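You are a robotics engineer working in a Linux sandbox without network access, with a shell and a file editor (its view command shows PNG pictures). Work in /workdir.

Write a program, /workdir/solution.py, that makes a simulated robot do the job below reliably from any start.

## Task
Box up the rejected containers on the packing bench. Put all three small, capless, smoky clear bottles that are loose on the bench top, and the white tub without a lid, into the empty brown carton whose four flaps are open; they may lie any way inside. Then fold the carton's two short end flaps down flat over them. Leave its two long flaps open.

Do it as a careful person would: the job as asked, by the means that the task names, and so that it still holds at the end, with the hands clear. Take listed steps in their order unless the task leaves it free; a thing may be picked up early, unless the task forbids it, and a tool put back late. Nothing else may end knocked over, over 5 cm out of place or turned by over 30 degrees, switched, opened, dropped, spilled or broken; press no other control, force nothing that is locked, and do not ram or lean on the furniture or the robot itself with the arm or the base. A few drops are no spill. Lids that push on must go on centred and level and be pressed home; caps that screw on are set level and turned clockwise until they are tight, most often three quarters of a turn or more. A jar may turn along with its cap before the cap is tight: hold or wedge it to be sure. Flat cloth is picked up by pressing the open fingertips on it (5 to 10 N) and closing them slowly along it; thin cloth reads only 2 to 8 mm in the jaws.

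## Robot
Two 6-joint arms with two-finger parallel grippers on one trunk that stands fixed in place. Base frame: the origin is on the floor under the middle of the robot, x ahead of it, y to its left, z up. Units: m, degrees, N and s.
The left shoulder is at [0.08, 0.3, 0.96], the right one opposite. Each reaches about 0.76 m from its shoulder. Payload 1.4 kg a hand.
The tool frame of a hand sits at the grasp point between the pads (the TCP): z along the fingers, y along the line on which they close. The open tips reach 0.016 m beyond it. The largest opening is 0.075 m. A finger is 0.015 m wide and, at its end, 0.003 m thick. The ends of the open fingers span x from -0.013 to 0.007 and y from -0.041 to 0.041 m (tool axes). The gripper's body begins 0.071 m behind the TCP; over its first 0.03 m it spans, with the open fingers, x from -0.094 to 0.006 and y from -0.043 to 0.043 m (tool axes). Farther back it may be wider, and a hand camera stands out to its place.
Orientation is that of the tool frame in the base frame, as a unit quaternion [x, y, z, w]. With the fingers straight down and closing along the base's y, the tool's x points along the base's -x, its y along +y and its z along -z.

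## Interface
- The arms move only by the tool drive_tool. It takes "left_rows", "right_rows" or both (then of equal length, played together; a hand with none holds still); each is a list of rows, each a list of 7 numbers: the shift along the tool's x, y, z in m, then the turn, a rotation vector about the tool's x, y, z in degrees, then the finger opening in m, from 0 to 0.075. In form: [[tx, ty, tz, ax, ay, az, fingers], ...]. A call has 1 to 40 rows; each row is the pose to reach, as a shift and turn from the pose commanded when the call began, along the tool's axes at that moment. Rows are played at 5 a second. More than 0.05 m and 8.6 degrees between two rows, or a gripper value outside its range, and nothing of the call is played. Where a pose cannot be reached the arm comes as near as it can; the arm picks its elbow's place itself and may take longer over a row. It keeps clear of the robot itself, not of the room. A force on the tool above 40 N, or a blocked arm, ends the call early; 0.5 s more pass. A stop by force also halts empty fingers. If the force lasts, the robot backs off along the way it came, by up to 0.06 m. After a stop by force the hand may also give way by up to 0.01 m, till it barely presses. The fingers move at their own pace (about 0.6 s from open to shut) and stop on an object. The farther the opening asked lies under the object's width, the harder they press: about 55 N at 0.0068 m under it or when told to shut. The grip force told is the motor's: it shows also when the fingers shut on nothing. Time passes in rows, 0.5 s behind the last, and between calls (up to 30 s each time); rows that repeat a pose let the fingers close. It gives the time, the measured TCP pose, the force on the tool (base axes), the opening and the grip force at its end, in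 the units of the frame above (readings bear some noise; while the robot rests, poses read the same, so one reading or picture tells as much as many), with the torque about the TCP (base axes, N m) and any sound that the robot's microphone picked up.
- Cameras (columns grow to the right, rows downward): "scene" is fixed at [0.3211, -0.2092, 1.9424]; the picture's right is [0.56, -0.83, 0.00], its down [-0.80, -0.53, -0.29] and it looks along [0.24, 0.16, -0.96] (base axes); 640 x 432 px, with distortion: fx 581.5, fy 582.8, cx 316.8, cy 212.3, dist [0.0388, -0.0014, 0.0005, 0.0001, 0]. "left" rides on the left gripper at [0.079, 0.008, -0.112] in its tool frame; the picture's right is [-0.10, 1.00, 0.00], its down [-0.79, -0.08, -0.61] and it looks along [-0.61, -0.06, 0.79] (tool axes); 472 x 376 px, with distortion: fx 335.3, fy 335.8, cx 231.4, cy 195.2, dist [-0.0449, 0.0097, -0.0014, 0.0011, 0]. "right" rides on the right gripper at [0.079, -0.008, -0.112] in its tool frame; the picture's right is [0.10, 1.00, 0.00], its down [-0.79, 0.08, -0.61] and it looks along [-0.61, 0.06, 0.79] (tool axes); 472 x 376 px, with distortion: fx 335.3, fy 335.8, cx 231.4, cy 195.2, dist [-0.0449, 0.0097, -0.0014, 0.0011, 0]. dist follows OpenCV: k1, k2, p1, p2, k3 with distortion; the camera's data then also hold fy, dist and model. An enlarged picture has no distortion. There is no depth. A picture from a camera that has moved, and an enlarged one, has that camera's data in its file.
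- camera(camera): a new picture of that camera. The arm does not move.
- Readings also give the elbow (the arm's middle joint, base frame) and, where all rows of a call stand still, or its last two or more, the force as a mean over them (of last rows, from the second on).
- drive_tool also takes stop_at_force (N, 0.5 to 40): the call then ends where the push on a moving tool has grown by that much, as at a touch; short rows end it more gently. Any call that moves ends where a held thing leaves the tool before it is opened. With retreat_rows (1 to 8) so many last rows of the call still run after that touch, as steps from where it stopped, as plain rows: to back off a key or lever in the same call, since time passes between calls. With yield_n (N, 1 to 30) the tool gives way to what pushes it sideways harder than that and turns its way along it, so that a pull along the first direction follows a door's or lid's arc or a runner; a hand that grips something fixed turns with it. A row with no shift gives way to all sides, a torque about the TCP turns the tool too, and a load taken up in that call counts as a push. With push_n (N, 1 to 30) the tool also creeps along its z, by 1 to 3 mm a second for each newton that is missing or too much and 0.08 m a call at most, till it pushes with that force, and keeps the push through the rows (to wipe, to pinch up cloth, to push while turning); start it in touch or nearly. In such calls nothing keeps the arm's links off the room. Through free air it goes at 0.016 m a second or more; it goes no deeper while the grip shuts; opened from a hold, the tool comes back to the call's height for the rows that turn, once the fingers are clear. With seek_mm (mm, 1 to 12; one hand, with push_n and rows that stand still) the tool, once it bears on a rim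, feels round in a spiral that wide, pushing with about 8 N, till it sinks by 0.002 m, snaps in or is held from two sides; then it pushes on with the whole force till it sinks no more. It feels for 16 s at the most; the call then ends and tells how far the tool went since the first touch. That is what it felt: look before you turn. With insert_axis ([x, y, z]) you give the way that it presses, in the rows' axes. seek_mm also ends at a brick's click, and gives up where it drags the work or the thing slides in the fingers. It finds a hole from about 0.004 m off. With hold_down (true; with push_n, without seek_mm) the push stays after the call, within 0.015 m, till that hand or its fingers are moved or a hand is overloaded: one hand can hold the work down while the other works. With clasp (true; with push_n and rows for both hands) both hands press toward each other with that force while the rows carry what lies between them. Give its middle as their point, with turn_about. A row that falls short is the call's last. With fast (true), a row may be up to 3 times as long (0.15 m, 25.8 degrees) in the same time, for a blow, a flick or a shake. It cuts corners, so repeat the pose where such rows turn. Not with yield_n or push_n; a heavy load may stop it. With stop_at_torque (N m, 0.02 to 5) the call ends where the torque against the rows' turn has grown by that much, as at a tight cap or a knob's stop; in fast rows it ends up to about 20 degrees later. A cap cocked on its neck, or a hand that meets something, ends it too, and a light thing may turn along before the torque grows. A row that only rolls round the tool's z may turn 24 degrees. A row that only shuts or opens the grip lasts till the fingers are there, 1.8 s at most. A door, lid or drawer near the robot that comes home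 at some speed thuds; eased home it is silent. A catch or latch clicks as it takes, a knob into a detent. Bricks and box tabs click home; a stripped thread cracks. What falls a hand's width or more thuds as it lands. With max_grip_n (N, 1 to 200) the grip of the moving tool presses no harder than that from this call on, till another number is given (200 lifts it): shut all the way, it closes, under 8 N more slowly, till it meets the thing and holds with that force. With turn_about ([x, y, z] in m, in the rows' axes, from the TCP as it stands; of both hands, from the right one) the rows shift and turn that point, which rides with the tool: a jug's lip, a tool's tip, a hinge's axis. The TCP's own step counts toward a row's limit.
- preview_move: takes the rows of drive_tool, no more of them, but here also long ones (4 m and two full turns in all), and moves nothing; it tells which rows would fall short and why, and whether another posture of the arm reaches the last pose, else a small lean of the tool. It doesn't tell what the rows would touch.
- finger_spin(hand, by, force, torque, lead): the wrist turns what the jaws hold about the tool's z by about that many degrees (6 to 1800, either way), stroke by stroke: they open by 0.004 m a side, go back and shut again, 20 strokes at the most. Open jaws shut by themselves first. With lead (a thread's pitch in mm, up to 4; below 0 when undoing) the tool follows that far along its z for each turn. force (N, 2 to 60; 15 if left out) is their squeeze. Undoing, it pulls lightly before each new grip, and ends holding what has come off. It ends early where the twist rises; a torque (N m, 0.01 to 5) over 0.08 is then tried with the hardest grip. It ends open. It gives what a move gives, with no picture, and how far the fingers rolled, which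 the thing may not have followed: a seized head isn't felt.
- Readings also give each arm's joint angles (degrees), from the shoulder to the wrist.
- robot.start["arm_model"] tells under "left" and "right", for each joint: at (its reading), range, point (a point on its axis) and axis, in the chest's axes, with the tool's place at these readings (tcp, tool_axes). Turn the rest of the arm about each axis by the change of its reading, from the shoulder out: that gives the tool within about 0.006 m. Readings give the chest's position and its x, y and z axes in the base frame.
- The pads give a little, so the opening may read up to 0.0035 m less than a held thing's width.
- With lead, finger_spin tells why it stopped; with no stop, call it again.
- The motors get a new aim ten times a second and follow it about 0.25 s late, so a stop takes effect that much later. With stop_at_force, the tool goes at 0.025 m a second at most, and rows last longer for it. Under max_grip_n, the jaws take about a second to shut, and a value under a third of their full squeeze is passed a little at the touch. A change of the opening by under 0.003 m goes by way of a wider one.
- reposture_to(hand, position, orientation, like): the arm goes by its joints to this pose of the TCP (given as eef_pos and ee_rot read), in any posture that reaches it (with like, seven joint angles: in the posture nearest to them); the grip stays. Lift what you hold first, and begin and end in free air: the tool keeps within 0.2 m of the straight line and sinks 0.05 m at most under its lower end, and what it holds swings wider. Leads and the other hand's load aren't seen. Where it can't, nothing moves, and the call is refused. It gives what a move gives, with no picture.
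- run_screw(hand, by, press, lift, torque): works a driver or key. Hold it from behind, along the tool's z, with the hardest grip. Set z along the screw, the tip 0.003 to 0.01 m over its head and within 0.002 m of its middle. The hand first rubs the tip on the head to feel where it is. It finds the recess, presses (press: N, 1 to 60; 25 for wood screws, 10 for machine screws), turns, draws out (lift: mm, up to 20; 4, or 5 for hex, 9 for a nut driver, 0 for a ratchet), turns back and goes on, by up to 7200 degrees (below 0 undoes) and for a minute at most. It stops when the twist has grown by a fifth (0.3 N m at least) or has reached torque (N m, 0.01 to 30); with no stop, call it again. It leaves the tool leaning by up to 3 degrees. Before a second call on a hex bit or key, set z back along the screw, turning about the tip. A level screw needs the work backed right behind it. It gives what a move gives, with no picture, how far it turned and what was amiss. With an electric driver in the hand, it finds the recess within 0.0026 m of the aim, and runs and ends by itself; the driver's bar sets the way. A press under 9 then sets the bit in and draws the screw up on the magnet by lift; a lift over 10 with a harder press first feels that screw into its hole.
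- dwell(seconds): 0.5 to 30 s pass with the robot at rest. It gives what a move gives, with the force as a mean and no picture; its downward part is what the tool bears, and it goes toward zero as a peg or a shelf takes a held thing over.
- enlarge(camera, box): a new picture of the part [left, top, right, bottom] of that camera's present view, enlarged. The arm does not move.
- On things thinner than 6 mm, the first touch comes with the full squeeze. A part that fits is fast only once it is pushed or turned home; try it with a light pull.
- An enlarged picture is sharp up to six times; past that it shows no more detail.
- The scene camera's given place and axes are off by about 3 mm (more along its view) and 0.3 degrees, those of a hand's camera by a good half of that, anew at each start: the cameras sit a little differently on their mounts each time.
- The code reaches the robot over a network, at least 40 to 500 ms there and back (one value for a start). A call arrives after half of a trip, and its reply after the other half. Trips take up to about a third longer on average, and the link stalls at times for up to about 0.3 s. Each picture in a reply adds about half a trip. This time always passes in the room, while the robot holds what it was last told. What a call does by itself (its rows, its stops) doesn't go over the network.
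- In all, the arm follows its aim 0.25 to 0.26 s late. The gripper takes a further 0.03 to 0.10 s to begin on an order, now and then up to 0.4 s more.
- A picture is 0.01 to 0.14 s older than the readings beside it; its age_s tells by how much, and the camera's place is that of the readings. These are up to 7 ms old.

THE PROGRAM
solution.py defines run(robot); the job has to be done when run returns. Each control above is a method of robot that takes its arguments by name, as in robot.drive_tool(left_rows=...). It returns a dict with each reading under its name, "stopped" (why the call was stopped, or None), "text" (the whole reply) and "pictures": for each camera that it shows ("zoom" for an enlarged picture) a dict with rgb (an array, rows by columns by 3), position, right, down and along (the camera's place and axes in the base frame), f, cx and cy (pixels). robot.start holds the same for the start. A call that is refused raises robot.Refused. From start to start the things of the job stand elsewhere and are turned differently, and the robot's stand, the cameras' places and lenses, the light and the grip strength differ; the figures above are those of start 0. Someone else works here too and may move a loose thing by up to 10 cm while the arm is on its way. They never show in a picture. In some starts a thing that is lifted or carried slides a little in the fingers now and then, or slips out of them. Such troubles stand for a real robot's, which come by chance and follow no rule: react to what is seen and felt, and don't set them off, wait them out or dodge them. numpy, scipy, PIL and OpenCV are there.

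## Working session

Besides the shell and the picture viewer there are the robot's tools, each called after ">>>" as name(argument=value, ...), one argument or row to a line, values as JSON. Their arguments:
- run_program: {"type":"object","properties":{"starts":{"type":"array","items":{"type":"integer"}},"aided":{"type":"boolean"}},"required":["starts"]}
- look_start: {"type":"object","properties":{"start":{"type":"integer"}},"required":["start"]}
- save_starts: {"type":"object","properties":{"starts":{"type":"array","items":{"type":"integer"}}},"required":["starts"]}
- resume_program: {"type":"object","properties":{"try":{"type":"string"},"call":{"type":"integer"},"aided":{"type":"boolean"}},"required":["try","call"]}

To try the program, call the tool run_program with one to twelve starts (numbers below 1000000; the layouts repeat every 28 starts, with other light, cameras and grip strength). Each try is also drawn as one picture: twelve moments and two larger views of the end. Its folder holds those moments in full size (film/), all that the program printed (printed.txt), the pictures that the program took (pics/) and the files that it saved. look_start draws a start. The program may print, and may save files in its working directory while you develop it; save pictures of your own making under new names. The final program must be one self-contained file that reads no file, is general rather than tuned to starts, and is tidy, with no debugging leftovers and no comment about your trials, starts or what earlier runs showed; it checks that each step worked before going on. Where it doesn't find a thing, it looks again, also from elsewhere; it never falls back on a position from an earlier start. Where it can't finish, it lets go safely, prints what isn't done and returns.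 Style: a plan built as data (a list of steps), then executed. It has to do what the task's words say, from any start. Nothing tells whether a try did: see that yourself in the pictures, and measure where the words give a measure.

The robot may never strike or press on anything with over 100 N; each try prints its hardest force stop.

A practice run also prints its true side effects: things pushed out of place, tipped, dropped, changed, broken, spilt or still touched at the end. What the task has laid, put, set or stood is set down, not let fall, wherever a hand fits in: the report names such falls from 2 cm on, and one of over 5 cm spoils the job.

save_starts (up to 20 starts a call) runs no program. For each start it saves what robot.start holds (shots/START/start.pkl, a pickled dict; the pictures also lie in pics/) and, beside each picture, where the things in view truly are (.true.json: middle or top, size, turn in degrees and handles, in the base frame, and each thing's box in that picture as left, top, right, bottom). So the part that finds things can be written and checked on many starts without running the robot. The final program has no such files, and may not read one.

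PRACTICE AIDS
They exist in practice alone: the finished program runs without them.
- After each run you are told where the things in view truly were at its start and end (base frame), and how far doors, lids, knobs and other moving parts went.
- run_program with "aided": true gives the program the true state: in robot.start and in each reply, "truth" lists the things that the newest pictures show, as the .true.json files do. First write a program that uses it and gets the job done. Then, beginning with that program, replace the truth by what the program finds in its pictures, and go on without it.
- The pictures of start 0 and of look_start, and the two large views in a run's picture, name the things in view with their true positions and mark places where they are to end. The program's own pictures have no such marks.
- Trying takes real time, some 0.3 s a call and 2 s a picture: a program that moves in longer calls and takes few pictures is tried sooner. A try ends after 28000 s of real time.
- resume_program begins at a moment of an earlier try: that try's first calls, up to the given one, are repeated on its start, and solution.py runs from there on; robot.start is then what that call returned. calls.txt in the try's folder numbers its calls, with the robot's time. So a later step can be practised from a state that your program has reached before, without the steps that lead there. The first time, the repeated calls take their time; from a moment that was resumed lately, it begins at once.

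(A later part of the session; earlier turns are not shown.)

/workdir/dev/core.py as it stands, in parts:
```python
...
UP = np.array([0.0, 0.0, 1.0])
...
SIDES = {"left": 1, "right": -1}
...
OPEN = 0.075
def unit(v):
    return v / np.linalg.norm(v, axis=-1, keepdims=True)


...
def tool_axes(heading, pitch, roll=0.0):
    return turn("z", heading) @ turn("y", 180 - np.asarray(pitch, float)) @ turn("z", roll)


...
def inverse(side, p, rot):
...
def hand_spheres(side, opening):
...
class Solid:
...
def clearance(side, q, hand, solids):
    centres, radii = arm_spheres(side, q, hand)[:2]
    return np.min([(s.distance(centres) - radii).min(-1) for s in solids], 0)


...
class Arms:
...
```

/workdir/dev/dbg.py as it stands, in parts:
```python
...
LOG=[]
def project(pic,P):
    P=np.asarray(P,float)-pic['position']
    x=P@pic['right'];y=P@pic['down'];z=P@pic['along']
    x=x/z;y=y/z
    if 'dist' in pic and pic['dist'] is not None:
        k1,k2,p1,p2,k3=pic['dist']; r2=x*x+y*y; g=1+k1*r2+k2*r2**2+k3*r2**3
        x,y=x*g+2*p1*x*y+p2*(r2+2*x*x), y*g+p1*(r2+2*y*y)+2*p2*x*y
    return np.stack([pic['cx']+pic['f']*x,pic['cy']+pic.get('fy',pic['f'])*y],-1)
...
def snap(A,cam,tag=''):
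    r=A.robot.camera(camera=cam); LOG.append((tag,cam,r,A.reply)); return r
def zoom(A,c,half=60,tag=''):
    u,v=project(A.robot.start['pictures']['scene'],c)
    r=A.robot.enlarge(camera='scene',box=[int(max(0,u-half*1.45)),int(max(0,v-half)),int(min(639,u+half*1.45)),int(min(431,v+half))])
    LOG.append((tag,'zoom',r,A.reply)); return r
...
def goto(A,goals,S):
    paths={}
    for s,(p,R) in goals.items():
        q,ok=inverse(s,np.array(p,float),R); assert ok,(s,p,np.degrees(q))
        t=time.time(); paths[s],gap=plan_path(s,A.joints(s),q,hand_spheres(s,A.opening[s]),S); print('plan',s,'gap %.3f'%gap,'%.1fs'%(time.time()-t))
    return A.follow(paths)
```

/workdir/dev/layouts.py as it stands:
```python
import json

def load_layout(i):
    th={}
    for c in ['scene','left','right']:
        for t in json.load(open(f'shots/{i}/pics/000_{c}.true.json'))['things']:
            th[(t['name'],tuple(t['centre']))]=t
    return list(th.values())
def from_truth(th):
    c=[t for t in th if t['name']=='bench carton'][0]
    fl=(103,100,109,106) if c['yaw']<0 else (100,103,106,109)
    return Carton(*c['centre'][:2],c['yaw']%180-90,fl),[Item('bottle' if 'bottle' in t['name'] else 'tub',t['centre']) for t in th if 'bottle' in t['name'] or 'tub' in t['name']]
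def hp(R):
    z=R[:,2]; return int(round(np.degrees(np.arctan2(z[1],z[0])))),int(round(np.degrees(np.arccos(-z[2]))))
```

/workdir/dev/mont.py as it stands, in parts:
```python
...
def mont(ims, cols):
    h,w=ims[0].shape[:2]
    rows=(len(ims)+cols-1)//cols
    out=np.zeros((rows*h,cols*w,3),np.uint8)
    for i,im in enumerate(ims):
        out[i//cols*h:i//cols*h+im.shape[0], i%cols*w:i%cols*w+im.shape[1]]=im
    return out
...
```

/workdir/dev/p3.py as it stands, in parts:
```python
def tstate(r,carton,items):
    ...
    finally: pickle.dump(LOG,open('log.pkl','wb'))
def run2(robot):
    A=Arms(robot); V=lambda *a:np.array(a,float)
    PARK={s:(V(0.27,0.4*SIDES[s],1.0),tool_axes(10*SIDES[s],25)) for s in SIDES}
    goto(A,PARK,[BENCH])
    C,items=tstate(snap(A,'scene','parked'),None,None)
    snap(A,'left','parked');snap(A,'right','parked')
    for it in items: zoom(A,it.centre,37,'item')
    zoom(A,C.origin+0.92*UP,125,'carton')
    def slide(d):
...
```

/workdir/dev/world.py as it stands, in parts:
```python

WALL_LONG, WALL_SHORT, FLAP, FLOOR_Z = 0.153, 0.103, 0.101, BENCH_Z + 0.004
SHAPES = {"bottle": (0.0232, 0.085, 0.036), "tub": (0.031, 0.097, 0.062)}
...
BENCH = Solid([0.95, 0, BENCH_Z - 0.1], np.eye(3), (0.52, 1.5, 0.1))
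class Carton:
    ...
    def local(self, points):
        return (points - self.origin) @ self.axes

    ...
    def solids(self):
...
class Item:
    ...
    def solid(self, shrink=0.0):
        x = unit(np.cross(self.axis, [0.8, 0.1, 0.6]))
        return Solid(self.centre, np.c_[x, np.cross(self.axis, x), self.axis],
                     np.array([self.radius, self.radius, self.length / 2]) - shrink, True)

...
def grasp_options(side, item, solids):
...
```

```bash
cd /workdir; cat dev/e1.py dev/e2.py dev/e3.py dev/mont.py dev/s5.py; python3 -c "
import pickle
s=pickle.load(open('shots/0/start.pkl','rb'))
for k,v in s.items():
    if k=='pictures':
        for c,p in v.items(): print(c,{a:(b if a!='rgb' else b.shape) for a,b in p.items()})
    else: print(k,v)
"; cat shots/0/pics/000_scene.true.json
```

```text
import sys,pickle; sys.path.insert(0,'dev'); sys.path.insert(0,'.')
exec(open('dev/core.py').read()); exec(open('dev/dbg.py').read())
from mont import mont
L=pickle.load(open(sys.argv[1]+'/log.pkl','rb'))
ims=[]
for tag,cam,r,rep in L:
    if cam in SIDES:
        pic=r['pictures'][cam]; im=cv2.resize(cv2.convertScaleAbs(pic['rgb'][:,:,::-1],alpha=1.4),None,fx=1.35,fy=1.35)
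        for s in carton_solids(0.6,0,0,(103,100,109,106))[1::2]:
            C=np.array([s.centre+s.axes@(s.half*[0,a,b]) for a,b in[(1,1),(1,-1),(-1,-1),(-1,1)]])
            if ((C-pic['position'])@pic['along']>0.05).all(): cv2.polylines(im,[(project(pic,C)*1.35).astype(np.int32)],True,(0,255,0),1)
        if tag=='side':
            q=inverse('left',np.array(rep['left_eef_pos']),Rotation.from_quat(rep['left_ee_rot']).as_matrix())[0]
            c,rad=arm_spheres('left',q,hand_spheres('left',0.075))[:2]
            for a,b in zip(c,rad): cv2.circle(im,tuple((project(pic,a)*1.35).astype(int)),int(b*335*1.35/((a-pic['position'])@pic['along'])),(0,0,255),1)
        ims.append(im[::-1,::-1])
cv2.imwrite('dev/v.png',mont(ims,3))
import sys,pickle,json; sys.path.insert(0,'dev')
exec(open('dev/core.py').read()); exec(open('dev/dbg.py').read())
from mont import mont
ims=[]
res=0.003
X,Y=np.meshgrid(np.arange(0.95,0.38,-res),np.arange(0.7,-0.72,-res),indexing='ij')
for i in range(28):
    s=pickle.load(open(f'shots/{i}/start.pkl','rb')); pic=s['pictures']['scene']
    uv=project(pic,np.stack([X,Y,0*X+0.82],-1)).astype(np.float32)
    im=cv2.remap(pic['rgb'][:,:,::-1].copy(),uv[...,0],uv[...,1],cv2.INTER_LINEAR)
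    for x in(0.45,0.5,0.8): 
        r=int((0.95-x)/res); im[r,::6]=(0,0,255)
    cv2.putText(im,str(i),(5,25),0,0.8,(0,255,255),2)
    dr=[t['centre'][0] for c in ['scene','left','right'] for t in json.load(open(f'shots/{i}/pics/000_{c}.true.json'))['things'] if t['name']=='tool drawer']
    print(i,dr[:1],end='; ')
    ims.append(im)
cv2.imwrite('dev/v.png',mont(ims,4))
import sys,pickle; sys.path.insert(0,'dev')
for f in('core','world','dbg'): exec(open(f'dev/{f}.py').read())
from mont import mont
ims=[]
tags=sys.argv[1].split(',')
for run in sys.argv[2:]:
  for tag,cam,r,rep in pickle.load(open(run+'/log.pkl','rb')):
    if cam in SIDES and tag in tags:
        pic=r['pictures'][cam]; im=pic['rgb'][:,:,::-1].copy()
        for t in r['truth']:
            if 'bottle' in t['name'] or 'tub' in t['name']:
                a=np.radians(np.arange(0,360,20)); 
                for z in(-1,1):
                    C=np.array(t['centre'])+np.c_[np.cos(a)*t['size'][1]/2,np.sin(a)*t['size'][1]/2,0*a+z*t['size'][2]/2]
                    if ((C-pic['position'])@pic['along']>0.05).all(): cv2.polylines(im,[(project(pic,C)).astype(np.int32)],True,(0,255,0),1)
        im=im[::-1,::-1].copy(); cv2.putText(im,run[-7:]+cam+tag,(5,20),0,0.6,(0,255,255),1)
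        ims.append(im)
cv2.imwrite('dev/v.png',mont(ims[:16],4))
import pickle, numpy as np, cv2, sys
def mont(ims, cols):
    h,w=ims[0].shape[:2]
    rows=(len(ims)+cols-1)//cols
    out=np.zeros((rows*h,cols*w,3),np.uint8)
    for i,im in enumerate(ims):
        out[i//cols*h:i//cols*h+im.shape[0], i%cols*w:i%cols*w+im.shape[1]]=im
    return out
if __name__=='__main__':
  for k in range(5):
    ims=[]
    for i in range(k*6,k*6+6):
        s=pickle.load(open(f'shots/{i}/start.pkl','rb'))
        im=s['pictures']['scene']['rgb'][:,:,::-1].copy()
        cv2.putText(im,str(i),(5,25),0,0.8,(0,255,255),2)
        ims.append(im)
    cv2.imwrite(f'dev/m{k}.png',mont(ims,3))
import sys,time
for f in('core','world','layouts'): exec(open(f'dev/{f}.py').read())
for i in map(int,sys.argv[1:]):
    C,items=from_truth(load_layout(i))
    if C.origin[0]>0.615: C.origin-=C.axes[:,0]*(C.origin[0]-0.603)
    t=time.time(); out=''
    while True:
        loose=[it for it in items if not C.holds(it)]
        if not loose: break
        # nearest-first among easy picks
        def ease(it):
            side="left" if C.local(it.centre)[1]>0 else "right"
            o=grasp_options(side,it,C.solids()+[k.solid() for k in items if k is not it])
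            return max([a[0]-0.0005*max(0,hp(a[2])[1]-56) for a in o]+[-1])-0.002*(it.kind=='tub')
        it=max(loose,key=ease)
        b=plan_transfer(it,C,items)
        load=it.in_hand(*b['grasp']); p,R=b['place']; c=p+R@load.centre; c[2]=FLOOR_Z+it.length/2
        s=b['side']; H=np.r_[hand_spheres(s,it.top_width),load.spheres()]
        S=C.solids()+[k.solid() for k in items if k is not it]+[BENCH]
        path,gap=plan_path(s,inverse(s,b['grasp'][0]+LIFT*UP,b['grasp'][1])[0],inverse(s,p+LIFT*UP,R)[0],H,S)
        items.remove(it); items.append(Item(it.kind,c))
        out+=' | %s%s %2d%s>%2d%s%s p%2d'%(s[0],it.kind[0],b['pick_score']*1e3,hp(b['grasp'][1]),b['place_gap']*1e3,hp(R),(C.local(c)[:2]*100).round().astype(int),gap*1e3)
    print(i,out.replace(', ',','),'%.0fs'%(time.time()-t),flush=True)
stopped None
text t: 0.0
left_eef_pos: [0.3997, 0.3, 0.8851]
left_ee_rot: [0.003, 1.0, 0.004, 0.005]
left_contact_force: [-0.6, 0.4, -0.4]
left_moment: [-0.01, -0.01, 0.03]
left_opening: 0.0749
left_finger_force: 0.0
left_joint angles: [0.2, 26.7, 0.0, 93.2, 59.5, 90.4, -0.3]
left_elbow: [0.1988, 0.3, 1.1961]
right_eef_pos: [0.306, -0.2998, 0.8841]
right_ee_rot: [-0.003, 1.0, -0.002, 0.001]
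right_contact_force: [0.4, 0.3, 0.1]
right_moment: [0.0, -0.01, 0.0]
right_opening: 0.0749
right_finger_force: 0.1
right_joint angles: [0.2, 8.0, 0.0, 118.4, 53.5, 90.2, -0.2]
right_elbow: [0.117, -0.2998, 1.2211]
chest position: [0.0, -0.0002, 0.96]
chest axes: [[1.0, 0.0, 0.0], [0.0, 1.0, 0.0], [0.0, 0.0, 1.0]]
t 0.0
left_eef_pos [0.3997, 0.3, 0.8851]
left_ee_rot [0.003, 1.0, 0.004, 0.005]
left_contact_force [-0.6, 0.4, -0.4]
left_moment [-0.01, -0.01, 0.03]
left_opening 0.0749
left_finger_force 0.0
left_joint angles [0.2, 26.7, 0.0, 93.2, 59.5, 90.4, -0.3]
left_elbow [0.1988, 0.3, 1.1961]
right_eef_pos [0.306, -0.2998, 0.8841]
right_ee_rot [-0.003, 1.0, -0.002, 0.001]
right_contact_force [0.4, 0.3, 0.1]
right_moment [0.0, -0.01, 0.0]
right_opening 0.0749
right_finger_force 0.1
right_joint angles [0.2, 8.0, 0.0, 118.4, 53.5, 90.2, -0.2]
right_elbow [0.117, -0.2998, 1.2211]
chest position [0.0, -0.0002, 0.96]
chest axes [[1.0, 0.0, 0.0], [0.0, 1.0, 0.0], [0.0, 0.0, 1.0]]
scene {'position': array([ 0.3211, -0.2092,  1.9424]), 'right': array([ 0.5558, -0.8313,  0.    ]), 'down': array([-0.7967, -0.5327, -0.2855]), 'along': array([ 0.2374,  0.1587, -0.9584]), 'f': 581.5, 'cx': 316.8, 'cy': 212.3, 'fy': 582.8, 'dist': array([ 0.0388, -0.0014,  0.0005,  0.0001,  0.    ]), 'model': 'radial', 'age_s': 0.051, 'rgb': (432, 640, 3)}
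right {'position': array([ 0.2274, -0.3081,  0.9963]), 'right': array([-0.1053,  0.9944, -0.006 ]), 'down': array([0.7833, 0.0866, 0.6155]), 'along': array([ 0.6126,  0.06  , -0.7882]), 'f': 335.3, 'cx': 231.4, 'cy': 195.2, 'fy': 335.8, 'dist': array([-0.0449,  0.0097, -0.0014,  0.0011,  0.    ]), 'model': 'radial', 'age_s': 0.024, 'rgb': (376, 472, 3)}
left {'position': array([0.3191, 0.3082, 0.9964]), 'right': array([0.105 , 0.9944, 0.0061]), 'down': array([ 0.7781, -0.086 ,  0.6222]), 'along': array([ 0.6193, -0.0606, -0.7828]), 'f': 335.3, 'cx': 231.4, 'cy': 195.2, 'fy': 335.8, 'dist': array([-0.0449,  0.0097, -0.0014,  0.0011,  0.    ]), 'model': 'radial', 'age_s': 0.037, 'rgb': (376, 472, 3)}
arm_model {'left': {'at': [0.19, 26.69, 0.0, 93.19, 59.48, 90.36, -0.26], 'range': [[-148.0, 173.0], [-88.0, 118.0], [0.0, 0.0], [2.0, 175.0], [-88.0, 88.0], [2.0, 178.0], [-118.0, 118.0]], 'point': [[0.06, 0.3, -0.0409], [0.08, 0.2999, 0.0], [0.08, 0.2999, 0.0], [0.1986, 0.2995, 0.2359], [0.4409, 0.2987, 0.1658], [0.4812, 0.2986, 0.0923], [0.4421, 0.299, 0.0565]], 'axis': [[0.0, 0.0, -1.0], [0.0033, 1.0, 0.0], [0.0, 0.0, 0.0], [0.0033, 1.0, 0.0], [0.0033, 1.0, 0.0], [0.9999, -0.0033, 0.0111], [-0.0111, -0.0062, 0.9999]], 'slides': [False, False, False, False, False, False, False], 'tcp': [0.3996, 0.3001, -0.0749], 'tool_axes': [[-0.9999, 0.0077, -0.0111], [0.0077, 1.0, 0.0063], [0.0111, 0.0062, -0.9999]]}, 'right': {'at': [0.24, 7.98, 0.0, 118.38, 53.5, 90.24, -0.18], 'range': [[-148.0, 173.0], [-88.0, 118.0], [0.0, 0.0], [2.0, 175.0], [-88.0, 88.0], [2.0, 178.0], [-118.0, 118.0]], 'point': [[0.06, -0.3, -0.0409], [0.08, -0.2999, 0.0], [0.08, -0.2999, 0.0], [0.1166, -0.2997, 0.2614], [0.3495, -0.2988, 0.1646], [0.3892, -0.2986, 0.0907], [0.3498, -0.2989, 0.0553]], 'axis': [[0.0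, 0.0, 1.0], [-0.0042, 1.0, 0.0], [0.0, 0.0, 0.0], [-0.0042, 1.0, 0.0], [-0.0042, 1.0, 0.0], [-1.0, -0.0042, -0.0026], [0.0026, -0.0042, -1.0]], 'slides': [False, False, False, False, False, False, False], 'tcp': [0.3061, -0.2998, -0.0759], 'tool_axes': [[-1.0, -0.0073, -0.0025], [-0.0073, 1.0, -0.0042], [0.0026, -0.0042, -1.0]]}}
{"time_s": 0.0, "things": [{"name": "retained sample bottle", "centre": [0.713, -0.3, 0.862], "size": [0.047, 0.045, 0.085], "yaw": 84.0, "tilt": 0, "foot_top_z": [0.82, 0.905], "box": [454, 222, 486, 253]}, {"name": "bench carton", "centre": [0.591, -0.083, 0.871], "size": [0.31, 0.21, 0.103], "yaw": -86.0, "tilt": 0, "foot_top_z": [0.82, 0.922], "box": [241, 133, 444, 312]}, {"name": "retained sample bottle", "centre": [0.62, 0.137, 0.862], "size": [0.047, 0.045, 0.085], "yaw": 33.0, "tilt": 0, "foot_top_z": [0.82, 0.905], "box": [244, 140, 262, 165]}, {"name": "cracked bottle", "centre": [0.528, -0.4, 0.862], "size": [0.047, 0.045, 0.085], "yaw": 168.0, "tilt": 0, "foot_top_z": [0.82, 0.905], "box": [452, 335, 485, 363]}, {"name": "small tub", "centre": [0.61, 0.448, 0.869], "size": [0.062, 0.062, 0.097], "yaw": 75.0, "tilt": 0, "foot_top_z": [0.82, 0.917], "box": [106, 55, 150, 100]}, {"name": "bench carton first short flap", "centre": [0.601, -0.244, 0.968], "handles": [[0.602, -0.252, 1.011]], "moves": "turns", "axis": [1.0, 0.06, 0.0], "pivot": [0.601, -0.236, 0.92], "now": 100.0, "shut_open": [0.0, 115.0], "box": [390, 203, 463, 308]}, {"name": "bench carton second short flap", "centre": [0.581, 0.081, 0.968], "handles": [[0.58, 0.091, 1.01]], "moves": "turns", "axis": [-1.0, -0.06, 0.0], "pivot": [0.581, 0.07, 0.92], "now": 103.0, "shut_open": [0.0, 115.0], "box": [224, 109, 297, 223]}, {"name": "bench carton second long flap", "centre":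 [0.472, -0.091, 0.972], "handles": [[0.457, -0.091, 1.014]], "moves": "turns", "axis": [0.06, -1.0, 0.0], "pivot": [0.488, -0.089, 0.925], "now": 109.0, "shut_open": [0.0, 115.0], "box": [223, 224, 391, 321]}, {"name": "tool drawer", "centre": [0.624, -0.4, 0.695], "handles": [[0.457, -0.4, 0.705]], "moves": "slides", "axis": [-1.0, 0.0, 0.0], "now": 0.0, "shut_open": [0.0, 0.36], "box": [344, 306, 540, 436]}]}
```

View /workdir/dev/m0.png

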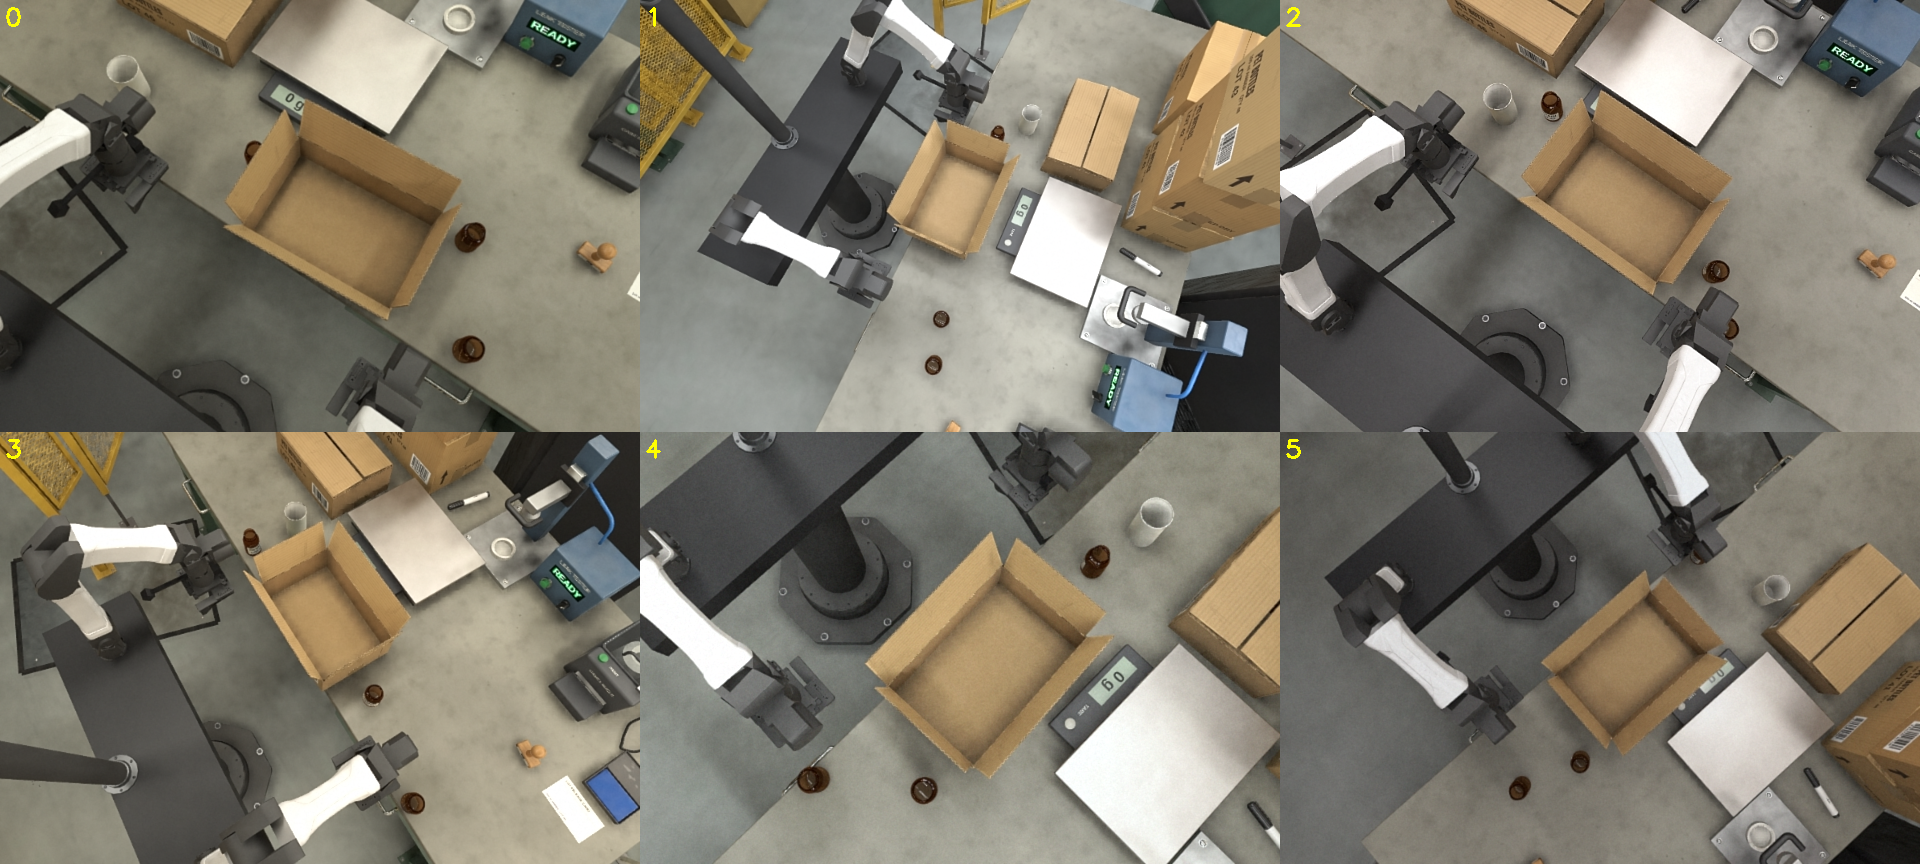

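View /workdir/dev/v.png

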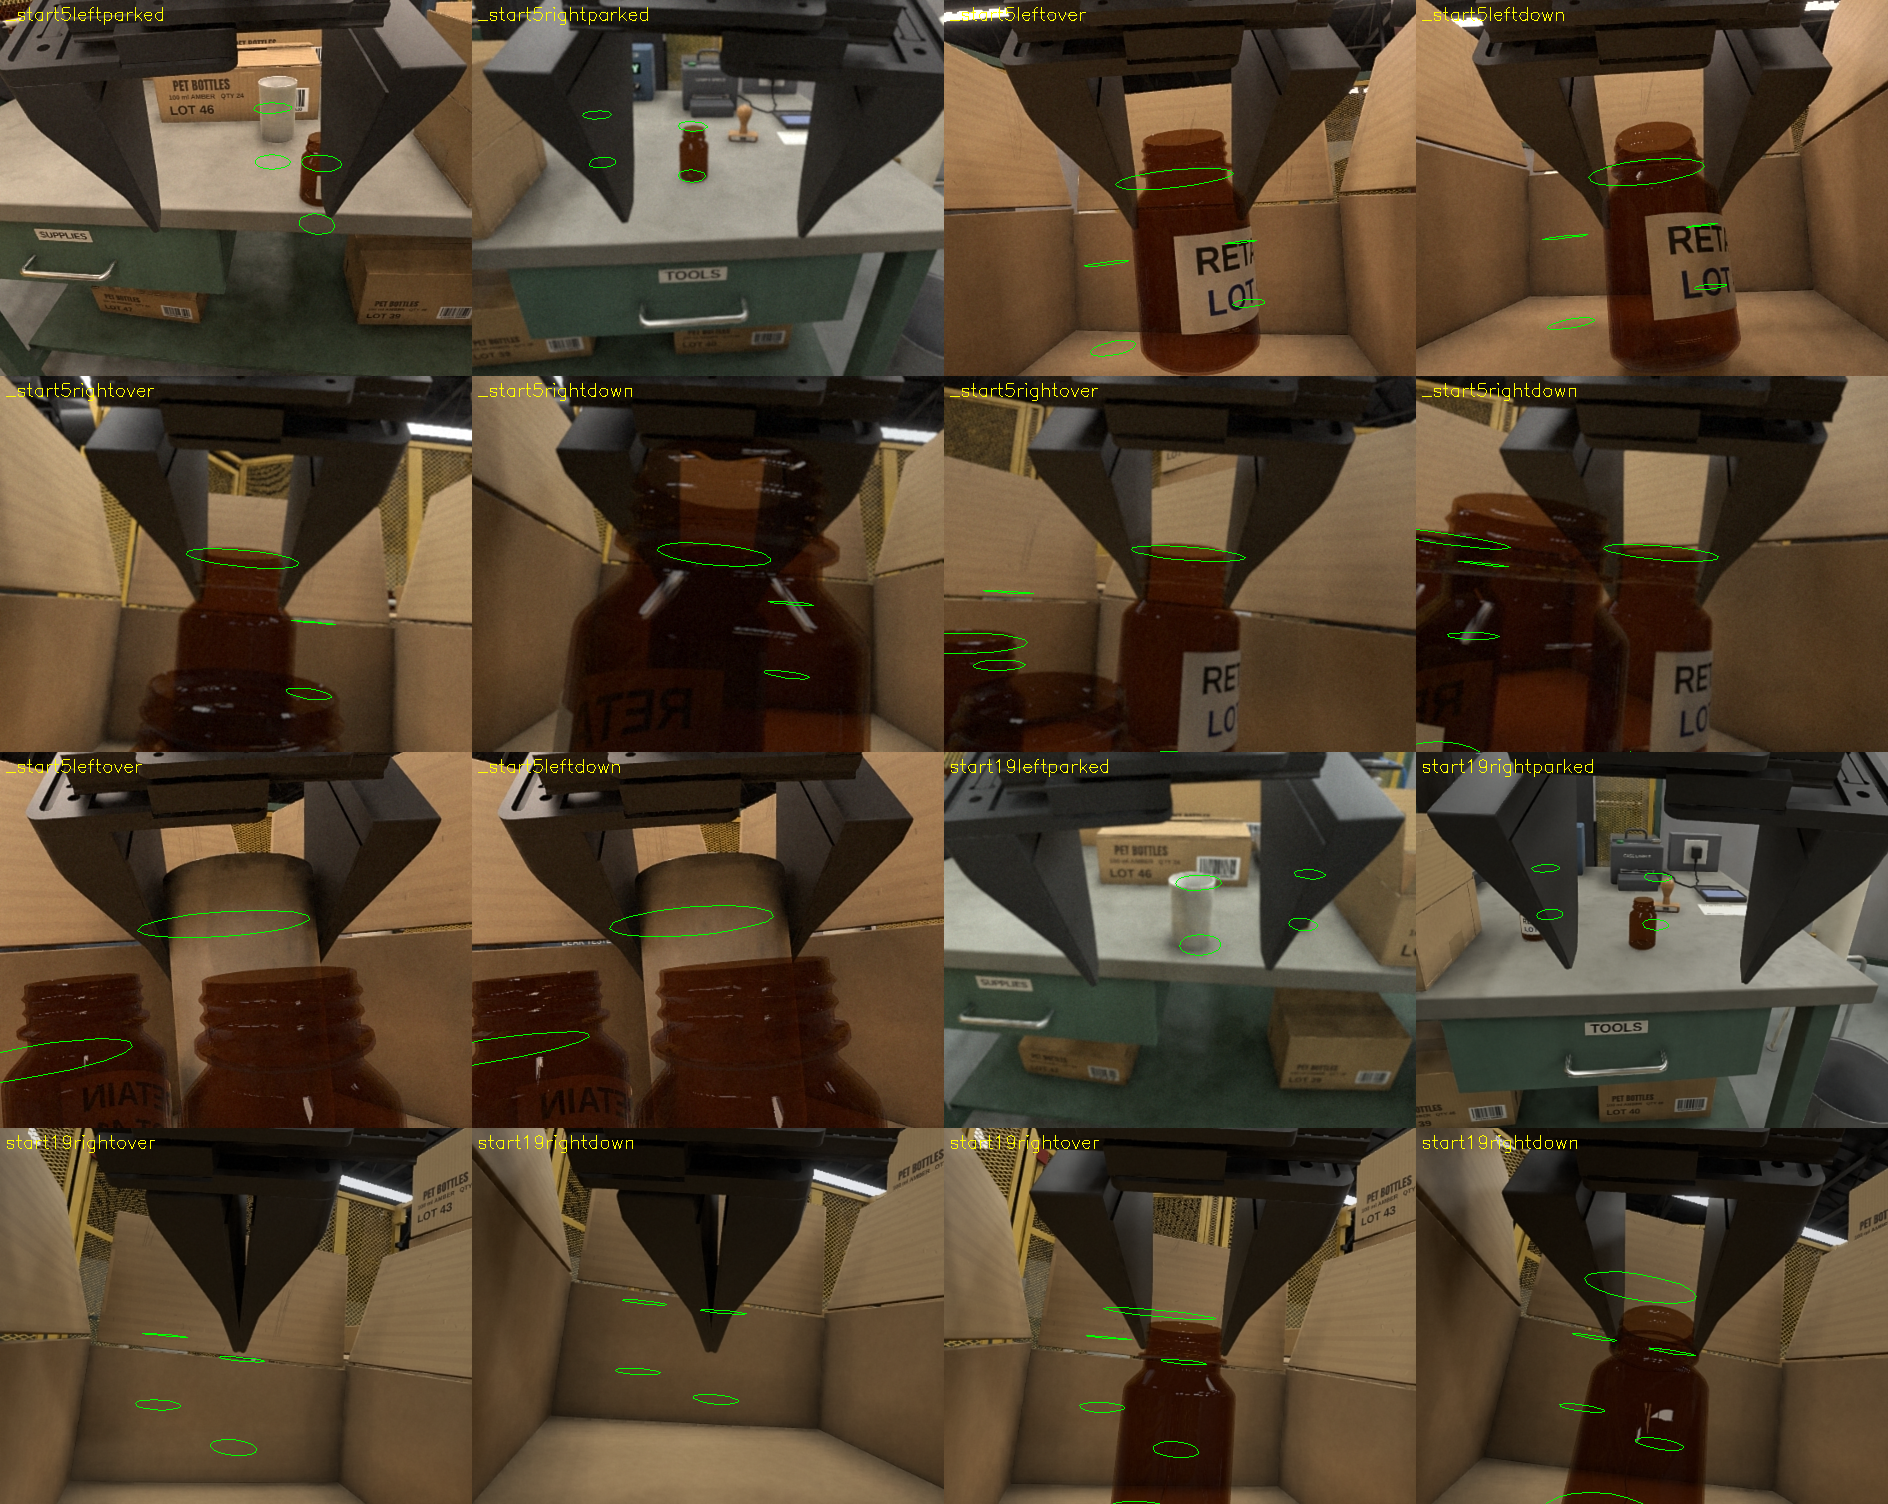

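```bash
cd /workdir; cat runs/005_start5/calls.txt | head -30; ls runs/005_start5 runs/005_start5/pics | head -40; python3 - <<'E'
import pickle,cv2,sys
sys.path.insert(0,'dev')
from mont import mont
ims=[]
for run in ('005_start5','005_start19'):
    L=pickle.load(open(f'runs/{run}/log.pkl','rb'))
    print([(t,c,list(rep.get('pictures',{}))) for t,c,r,rep in L][:14])
    for t,c,r,rep in L:
        if c=='zoom' and t in('carton','end'):
            ims.append(cv2.resize(r['pictures']['zoom']['rgb'][:,:,::-1],(960,652),interpolation=cv2.INTER_CUBIC))
cv2.imwrite('dev/v.png',mont(ims[:4],2))
E
```

```text
1 2.5 s drive_tool
2 2.8 s camera
3 3.2 s camera
4 3.6 s camera
5 4.0 s enlarge
6 4.4 s enlarge
7 4.8 s enlarge
8 5.2 s enlarge
9 5.7 s enlarge
10 11.0 s drive_tool
11 11.2 s camera
12 15.0 s drive_tool
13 15.2 s camera
14 19.8 s drive_tool
15 20.1 s camera
16 22.2 s drive_tool
17 23.2 s drive_tool
18 24.2 s drive_tool
19 24.5 s camera
20 27.8 s drive_tool
21 28.1 s camera
22 29.9 s drive_tool
23 30.2 s camera
24 37.7 s drive_tool
25 38.0 s camera
26 39.8 s drive_tool
27 40.8 s drive_tool
28 41.1 s camera
29 41.5 s enlarge
30 42.6 s drive_tool
runs/005_start5:
calls.txt
film
film.png
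log.pkl
pics
printed.txt
solution.py

runs/005_start5/pics:
000_left.json
000_left.png
000_right.json
000_right.png
000_scene.json
000_scene.png
002_scene.json
002_scene.png
003_left.json
003_left.png
004_right.json
004_right.png
005_zoom.json
005_zoom.png
006_zoom.json
006_zoom.png
007_zoom.json
007_zoom.png
008_zoom.json
008_zoom.png
009_zoom.json
009_zoom.png
012_right.json
012_right.png
014_scene.json
014_scene.png
016_left.json
016_left.png
021_left.json
021_left.png
[('parked', 'scene', []), ('parked', 'left', []), ('parked', 'right', []), ('item', 'zoom', []), ('item', 'zoom', []), ('item', 'zoom', []), ('item', 'zoom', []), ('carton', 'zoom', []), ('pre', 'right', []), ('parked', 'scene', []), ('pre', 'left', []), ('at', 'left', []), ('grip', 'left', []), ('lift', 'left', [])]
[('parked', 'scene', []), ('parked', 'left', []), ('parked', 'right', []), ('item', 'zoom', []), ('item', 'zoom', []), ('item', 'zoom', []), ('item', 'zoom', []), ('carton', 'zoom', []), ('pinch', 'left', []), ('parked', 'scene', []), ('pre', 'right', []), ('at', 'right', []), ('grip', 'right', []), ('lift', 'right', [])]
```

View /workdir/dev/v.png

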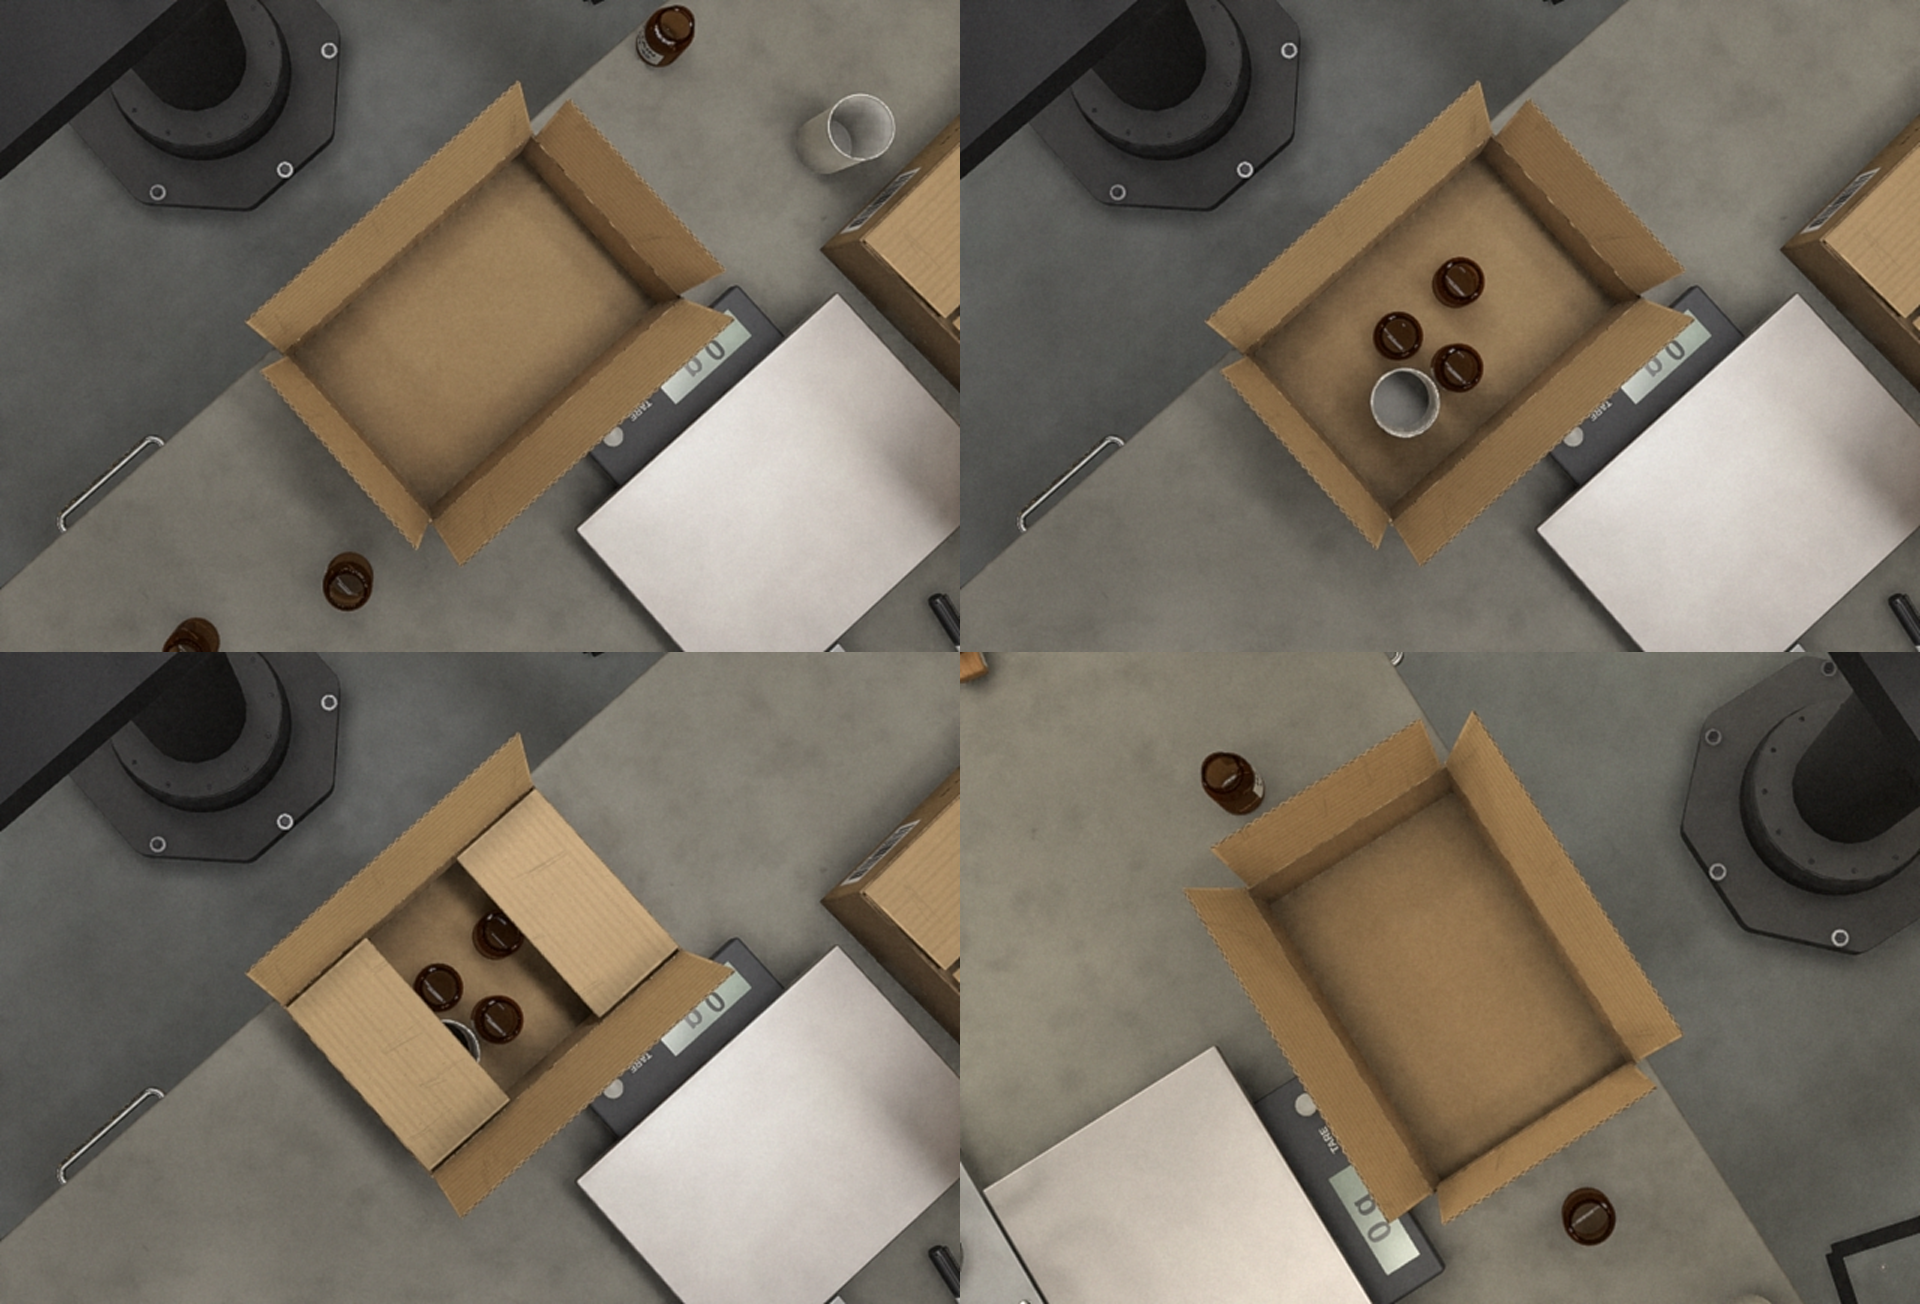

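```bash
cd /workdir; sed -i 's/BENCH_Z + 0.004/BENCH_Z + 0.006/' dev/world.py
python3 - <<'E'
src=open('dev/p3.py').read()
head=src[:src.index('def run2')]
open('dev/p4.py','w').write(head+'''
def zoom_world(A,lo,hi,tag):
    P=np.array([(x,y,z) for x in(lo[0],hi[0]) for y in(lo[1],hi[1]) for z in(lo[2],hi[2])])
    uv=project(A.robot.start['pictures']['scene'],P); a=np.maximum(uv.min(0),0); b=np.minimum(uv.max(0),[639,431])
    r=A.robot.enlarge(camera='scene',box=[int(a[0]),int(a[1]),int(b[0]),int(b[1])]); LOG.append((tag,'zoom',r,A.reply))
    print('zoom',a.round(),b.round(),r['pictures']['zoom']['rgb'].shape,r['pictures']['zoom']['f'])
def run2(robot):
    A=Arms(robot); V=lambda *a:np.array(a,float)
    PARK={s:(V(0.27,0.4*SIDES[s],1.0),tool_axes(10*SIDES[s],25)) for s in SIDES}
    goto(A,PARK,[BENCH])
    r=snap(A,'scene','parked'); C,items=tstate(r,None,None)
    for s in SIDES:
        for t in snap(A,s,'parked')['truth']:
            if ('bottle' in t['name'] or 'tub' in t['name']) and not any(np.linalg.norm(i.centre-t['centre'])<0.01 for i in items): items.append(Item('bottle' if 'bottle' in t['name'] else 'tub',t['centre']))
    y=C.origin[1]
    zoom_world(A,C.origin+[-0.15,-0.2,0.82],C.origin+[0.15,0.2,1.03],'carton')
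    zoom_world(A,(0.46,y+0.14,0.82),(0.84,0.6,0.92),'tile'); zoom_world(A,(0.46,-0.6,0.82),(0.84,y-0.14,0.92),'tile')
    for it in items: zoom(A,it.centre,37,'item')
    rng=np.random.default_rng(int(C.origin[0]*1e4))
    S=C.solids()+[k.solid() for k in items]+[BENCH,Solid((0.95,0.3,0.9),np.eye(3),(0.2,0.6,0.06))]
    for s,sg in SIDES.items():
        A.opening[s]=0.0; H=hand_spheres(s,0.0); poses=[]
        fixed=[(V(0.40,y+sg*0.25,1.12),tool_axes(-sg*40,0)),(V(0.42,sg*0.40,1.06),tool_axes(-sg*10,0)),(V(0.55,y+sg*0.3,1.12),tool_axes(-sg*70,20))]
        poses=[g for g in fixed if inverse(s,*g)[1]]
        print('fixed',[bool(inverse(s,*g)[1]) for g in fixed])
        while len(poses)<10:
            p=V(rng.uniform(0.3,0.7),sg*rng.uniform(-0.05,0.55),rng.uniform(0.95,1.2)); R=tool_axes(-sg*rng.uniform(0,100),rng.uniform(0,60),rng.uniform(-15,15))
            q,ok=inverse(s,p,R)
            if not ok or clearance(s,q,H,S)<0.045: continue
            cam=p+R@[0.079,0,-0.112]; d=C.origin+0.93*UP-cam
            if np.linalg.norm(d)>0.25 and np.linalg.norm(d)<0.55 and unit(d)@R@[-0.61,0,0.79]>np.cos(np.radians(22)): poses.append((p,R))
        for g in poses:
            goto(A,{s:g},S); snap(A,s,'view')
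        A.opening[s]=OPEN
        for it in items:
            if C.local(it.centre)[1]*sg<0: continue
            o=grasp_options(s,it,C.solids()+[k.solid() for k in items if k is not it])
            if not o: continue
            sc,p,R=max(o,key=lambda a:a[0]-0.0005*abs(hp(a[2])[1]-54))
            for tag,g in(('high',(p-0.10*R[:,2]+0.03*UP,R)),('pre',(p-0.07*R[:,2]+0.01*UP,R))):
                if inverse(s,*g)[1] and clearance(s,inverse(s,*g)[0],hand_spheres(s,OPEN),S)>0.012: goto(A,{s:g},S); snap(A,s,tag)
        goto(A,{s:PARK[s]},S)
''')
E
cat dev/core.py dev/world.py dev/dbg.py dev/layouts.py dev/p4.py > solution.py
```

```text
(no output)
```

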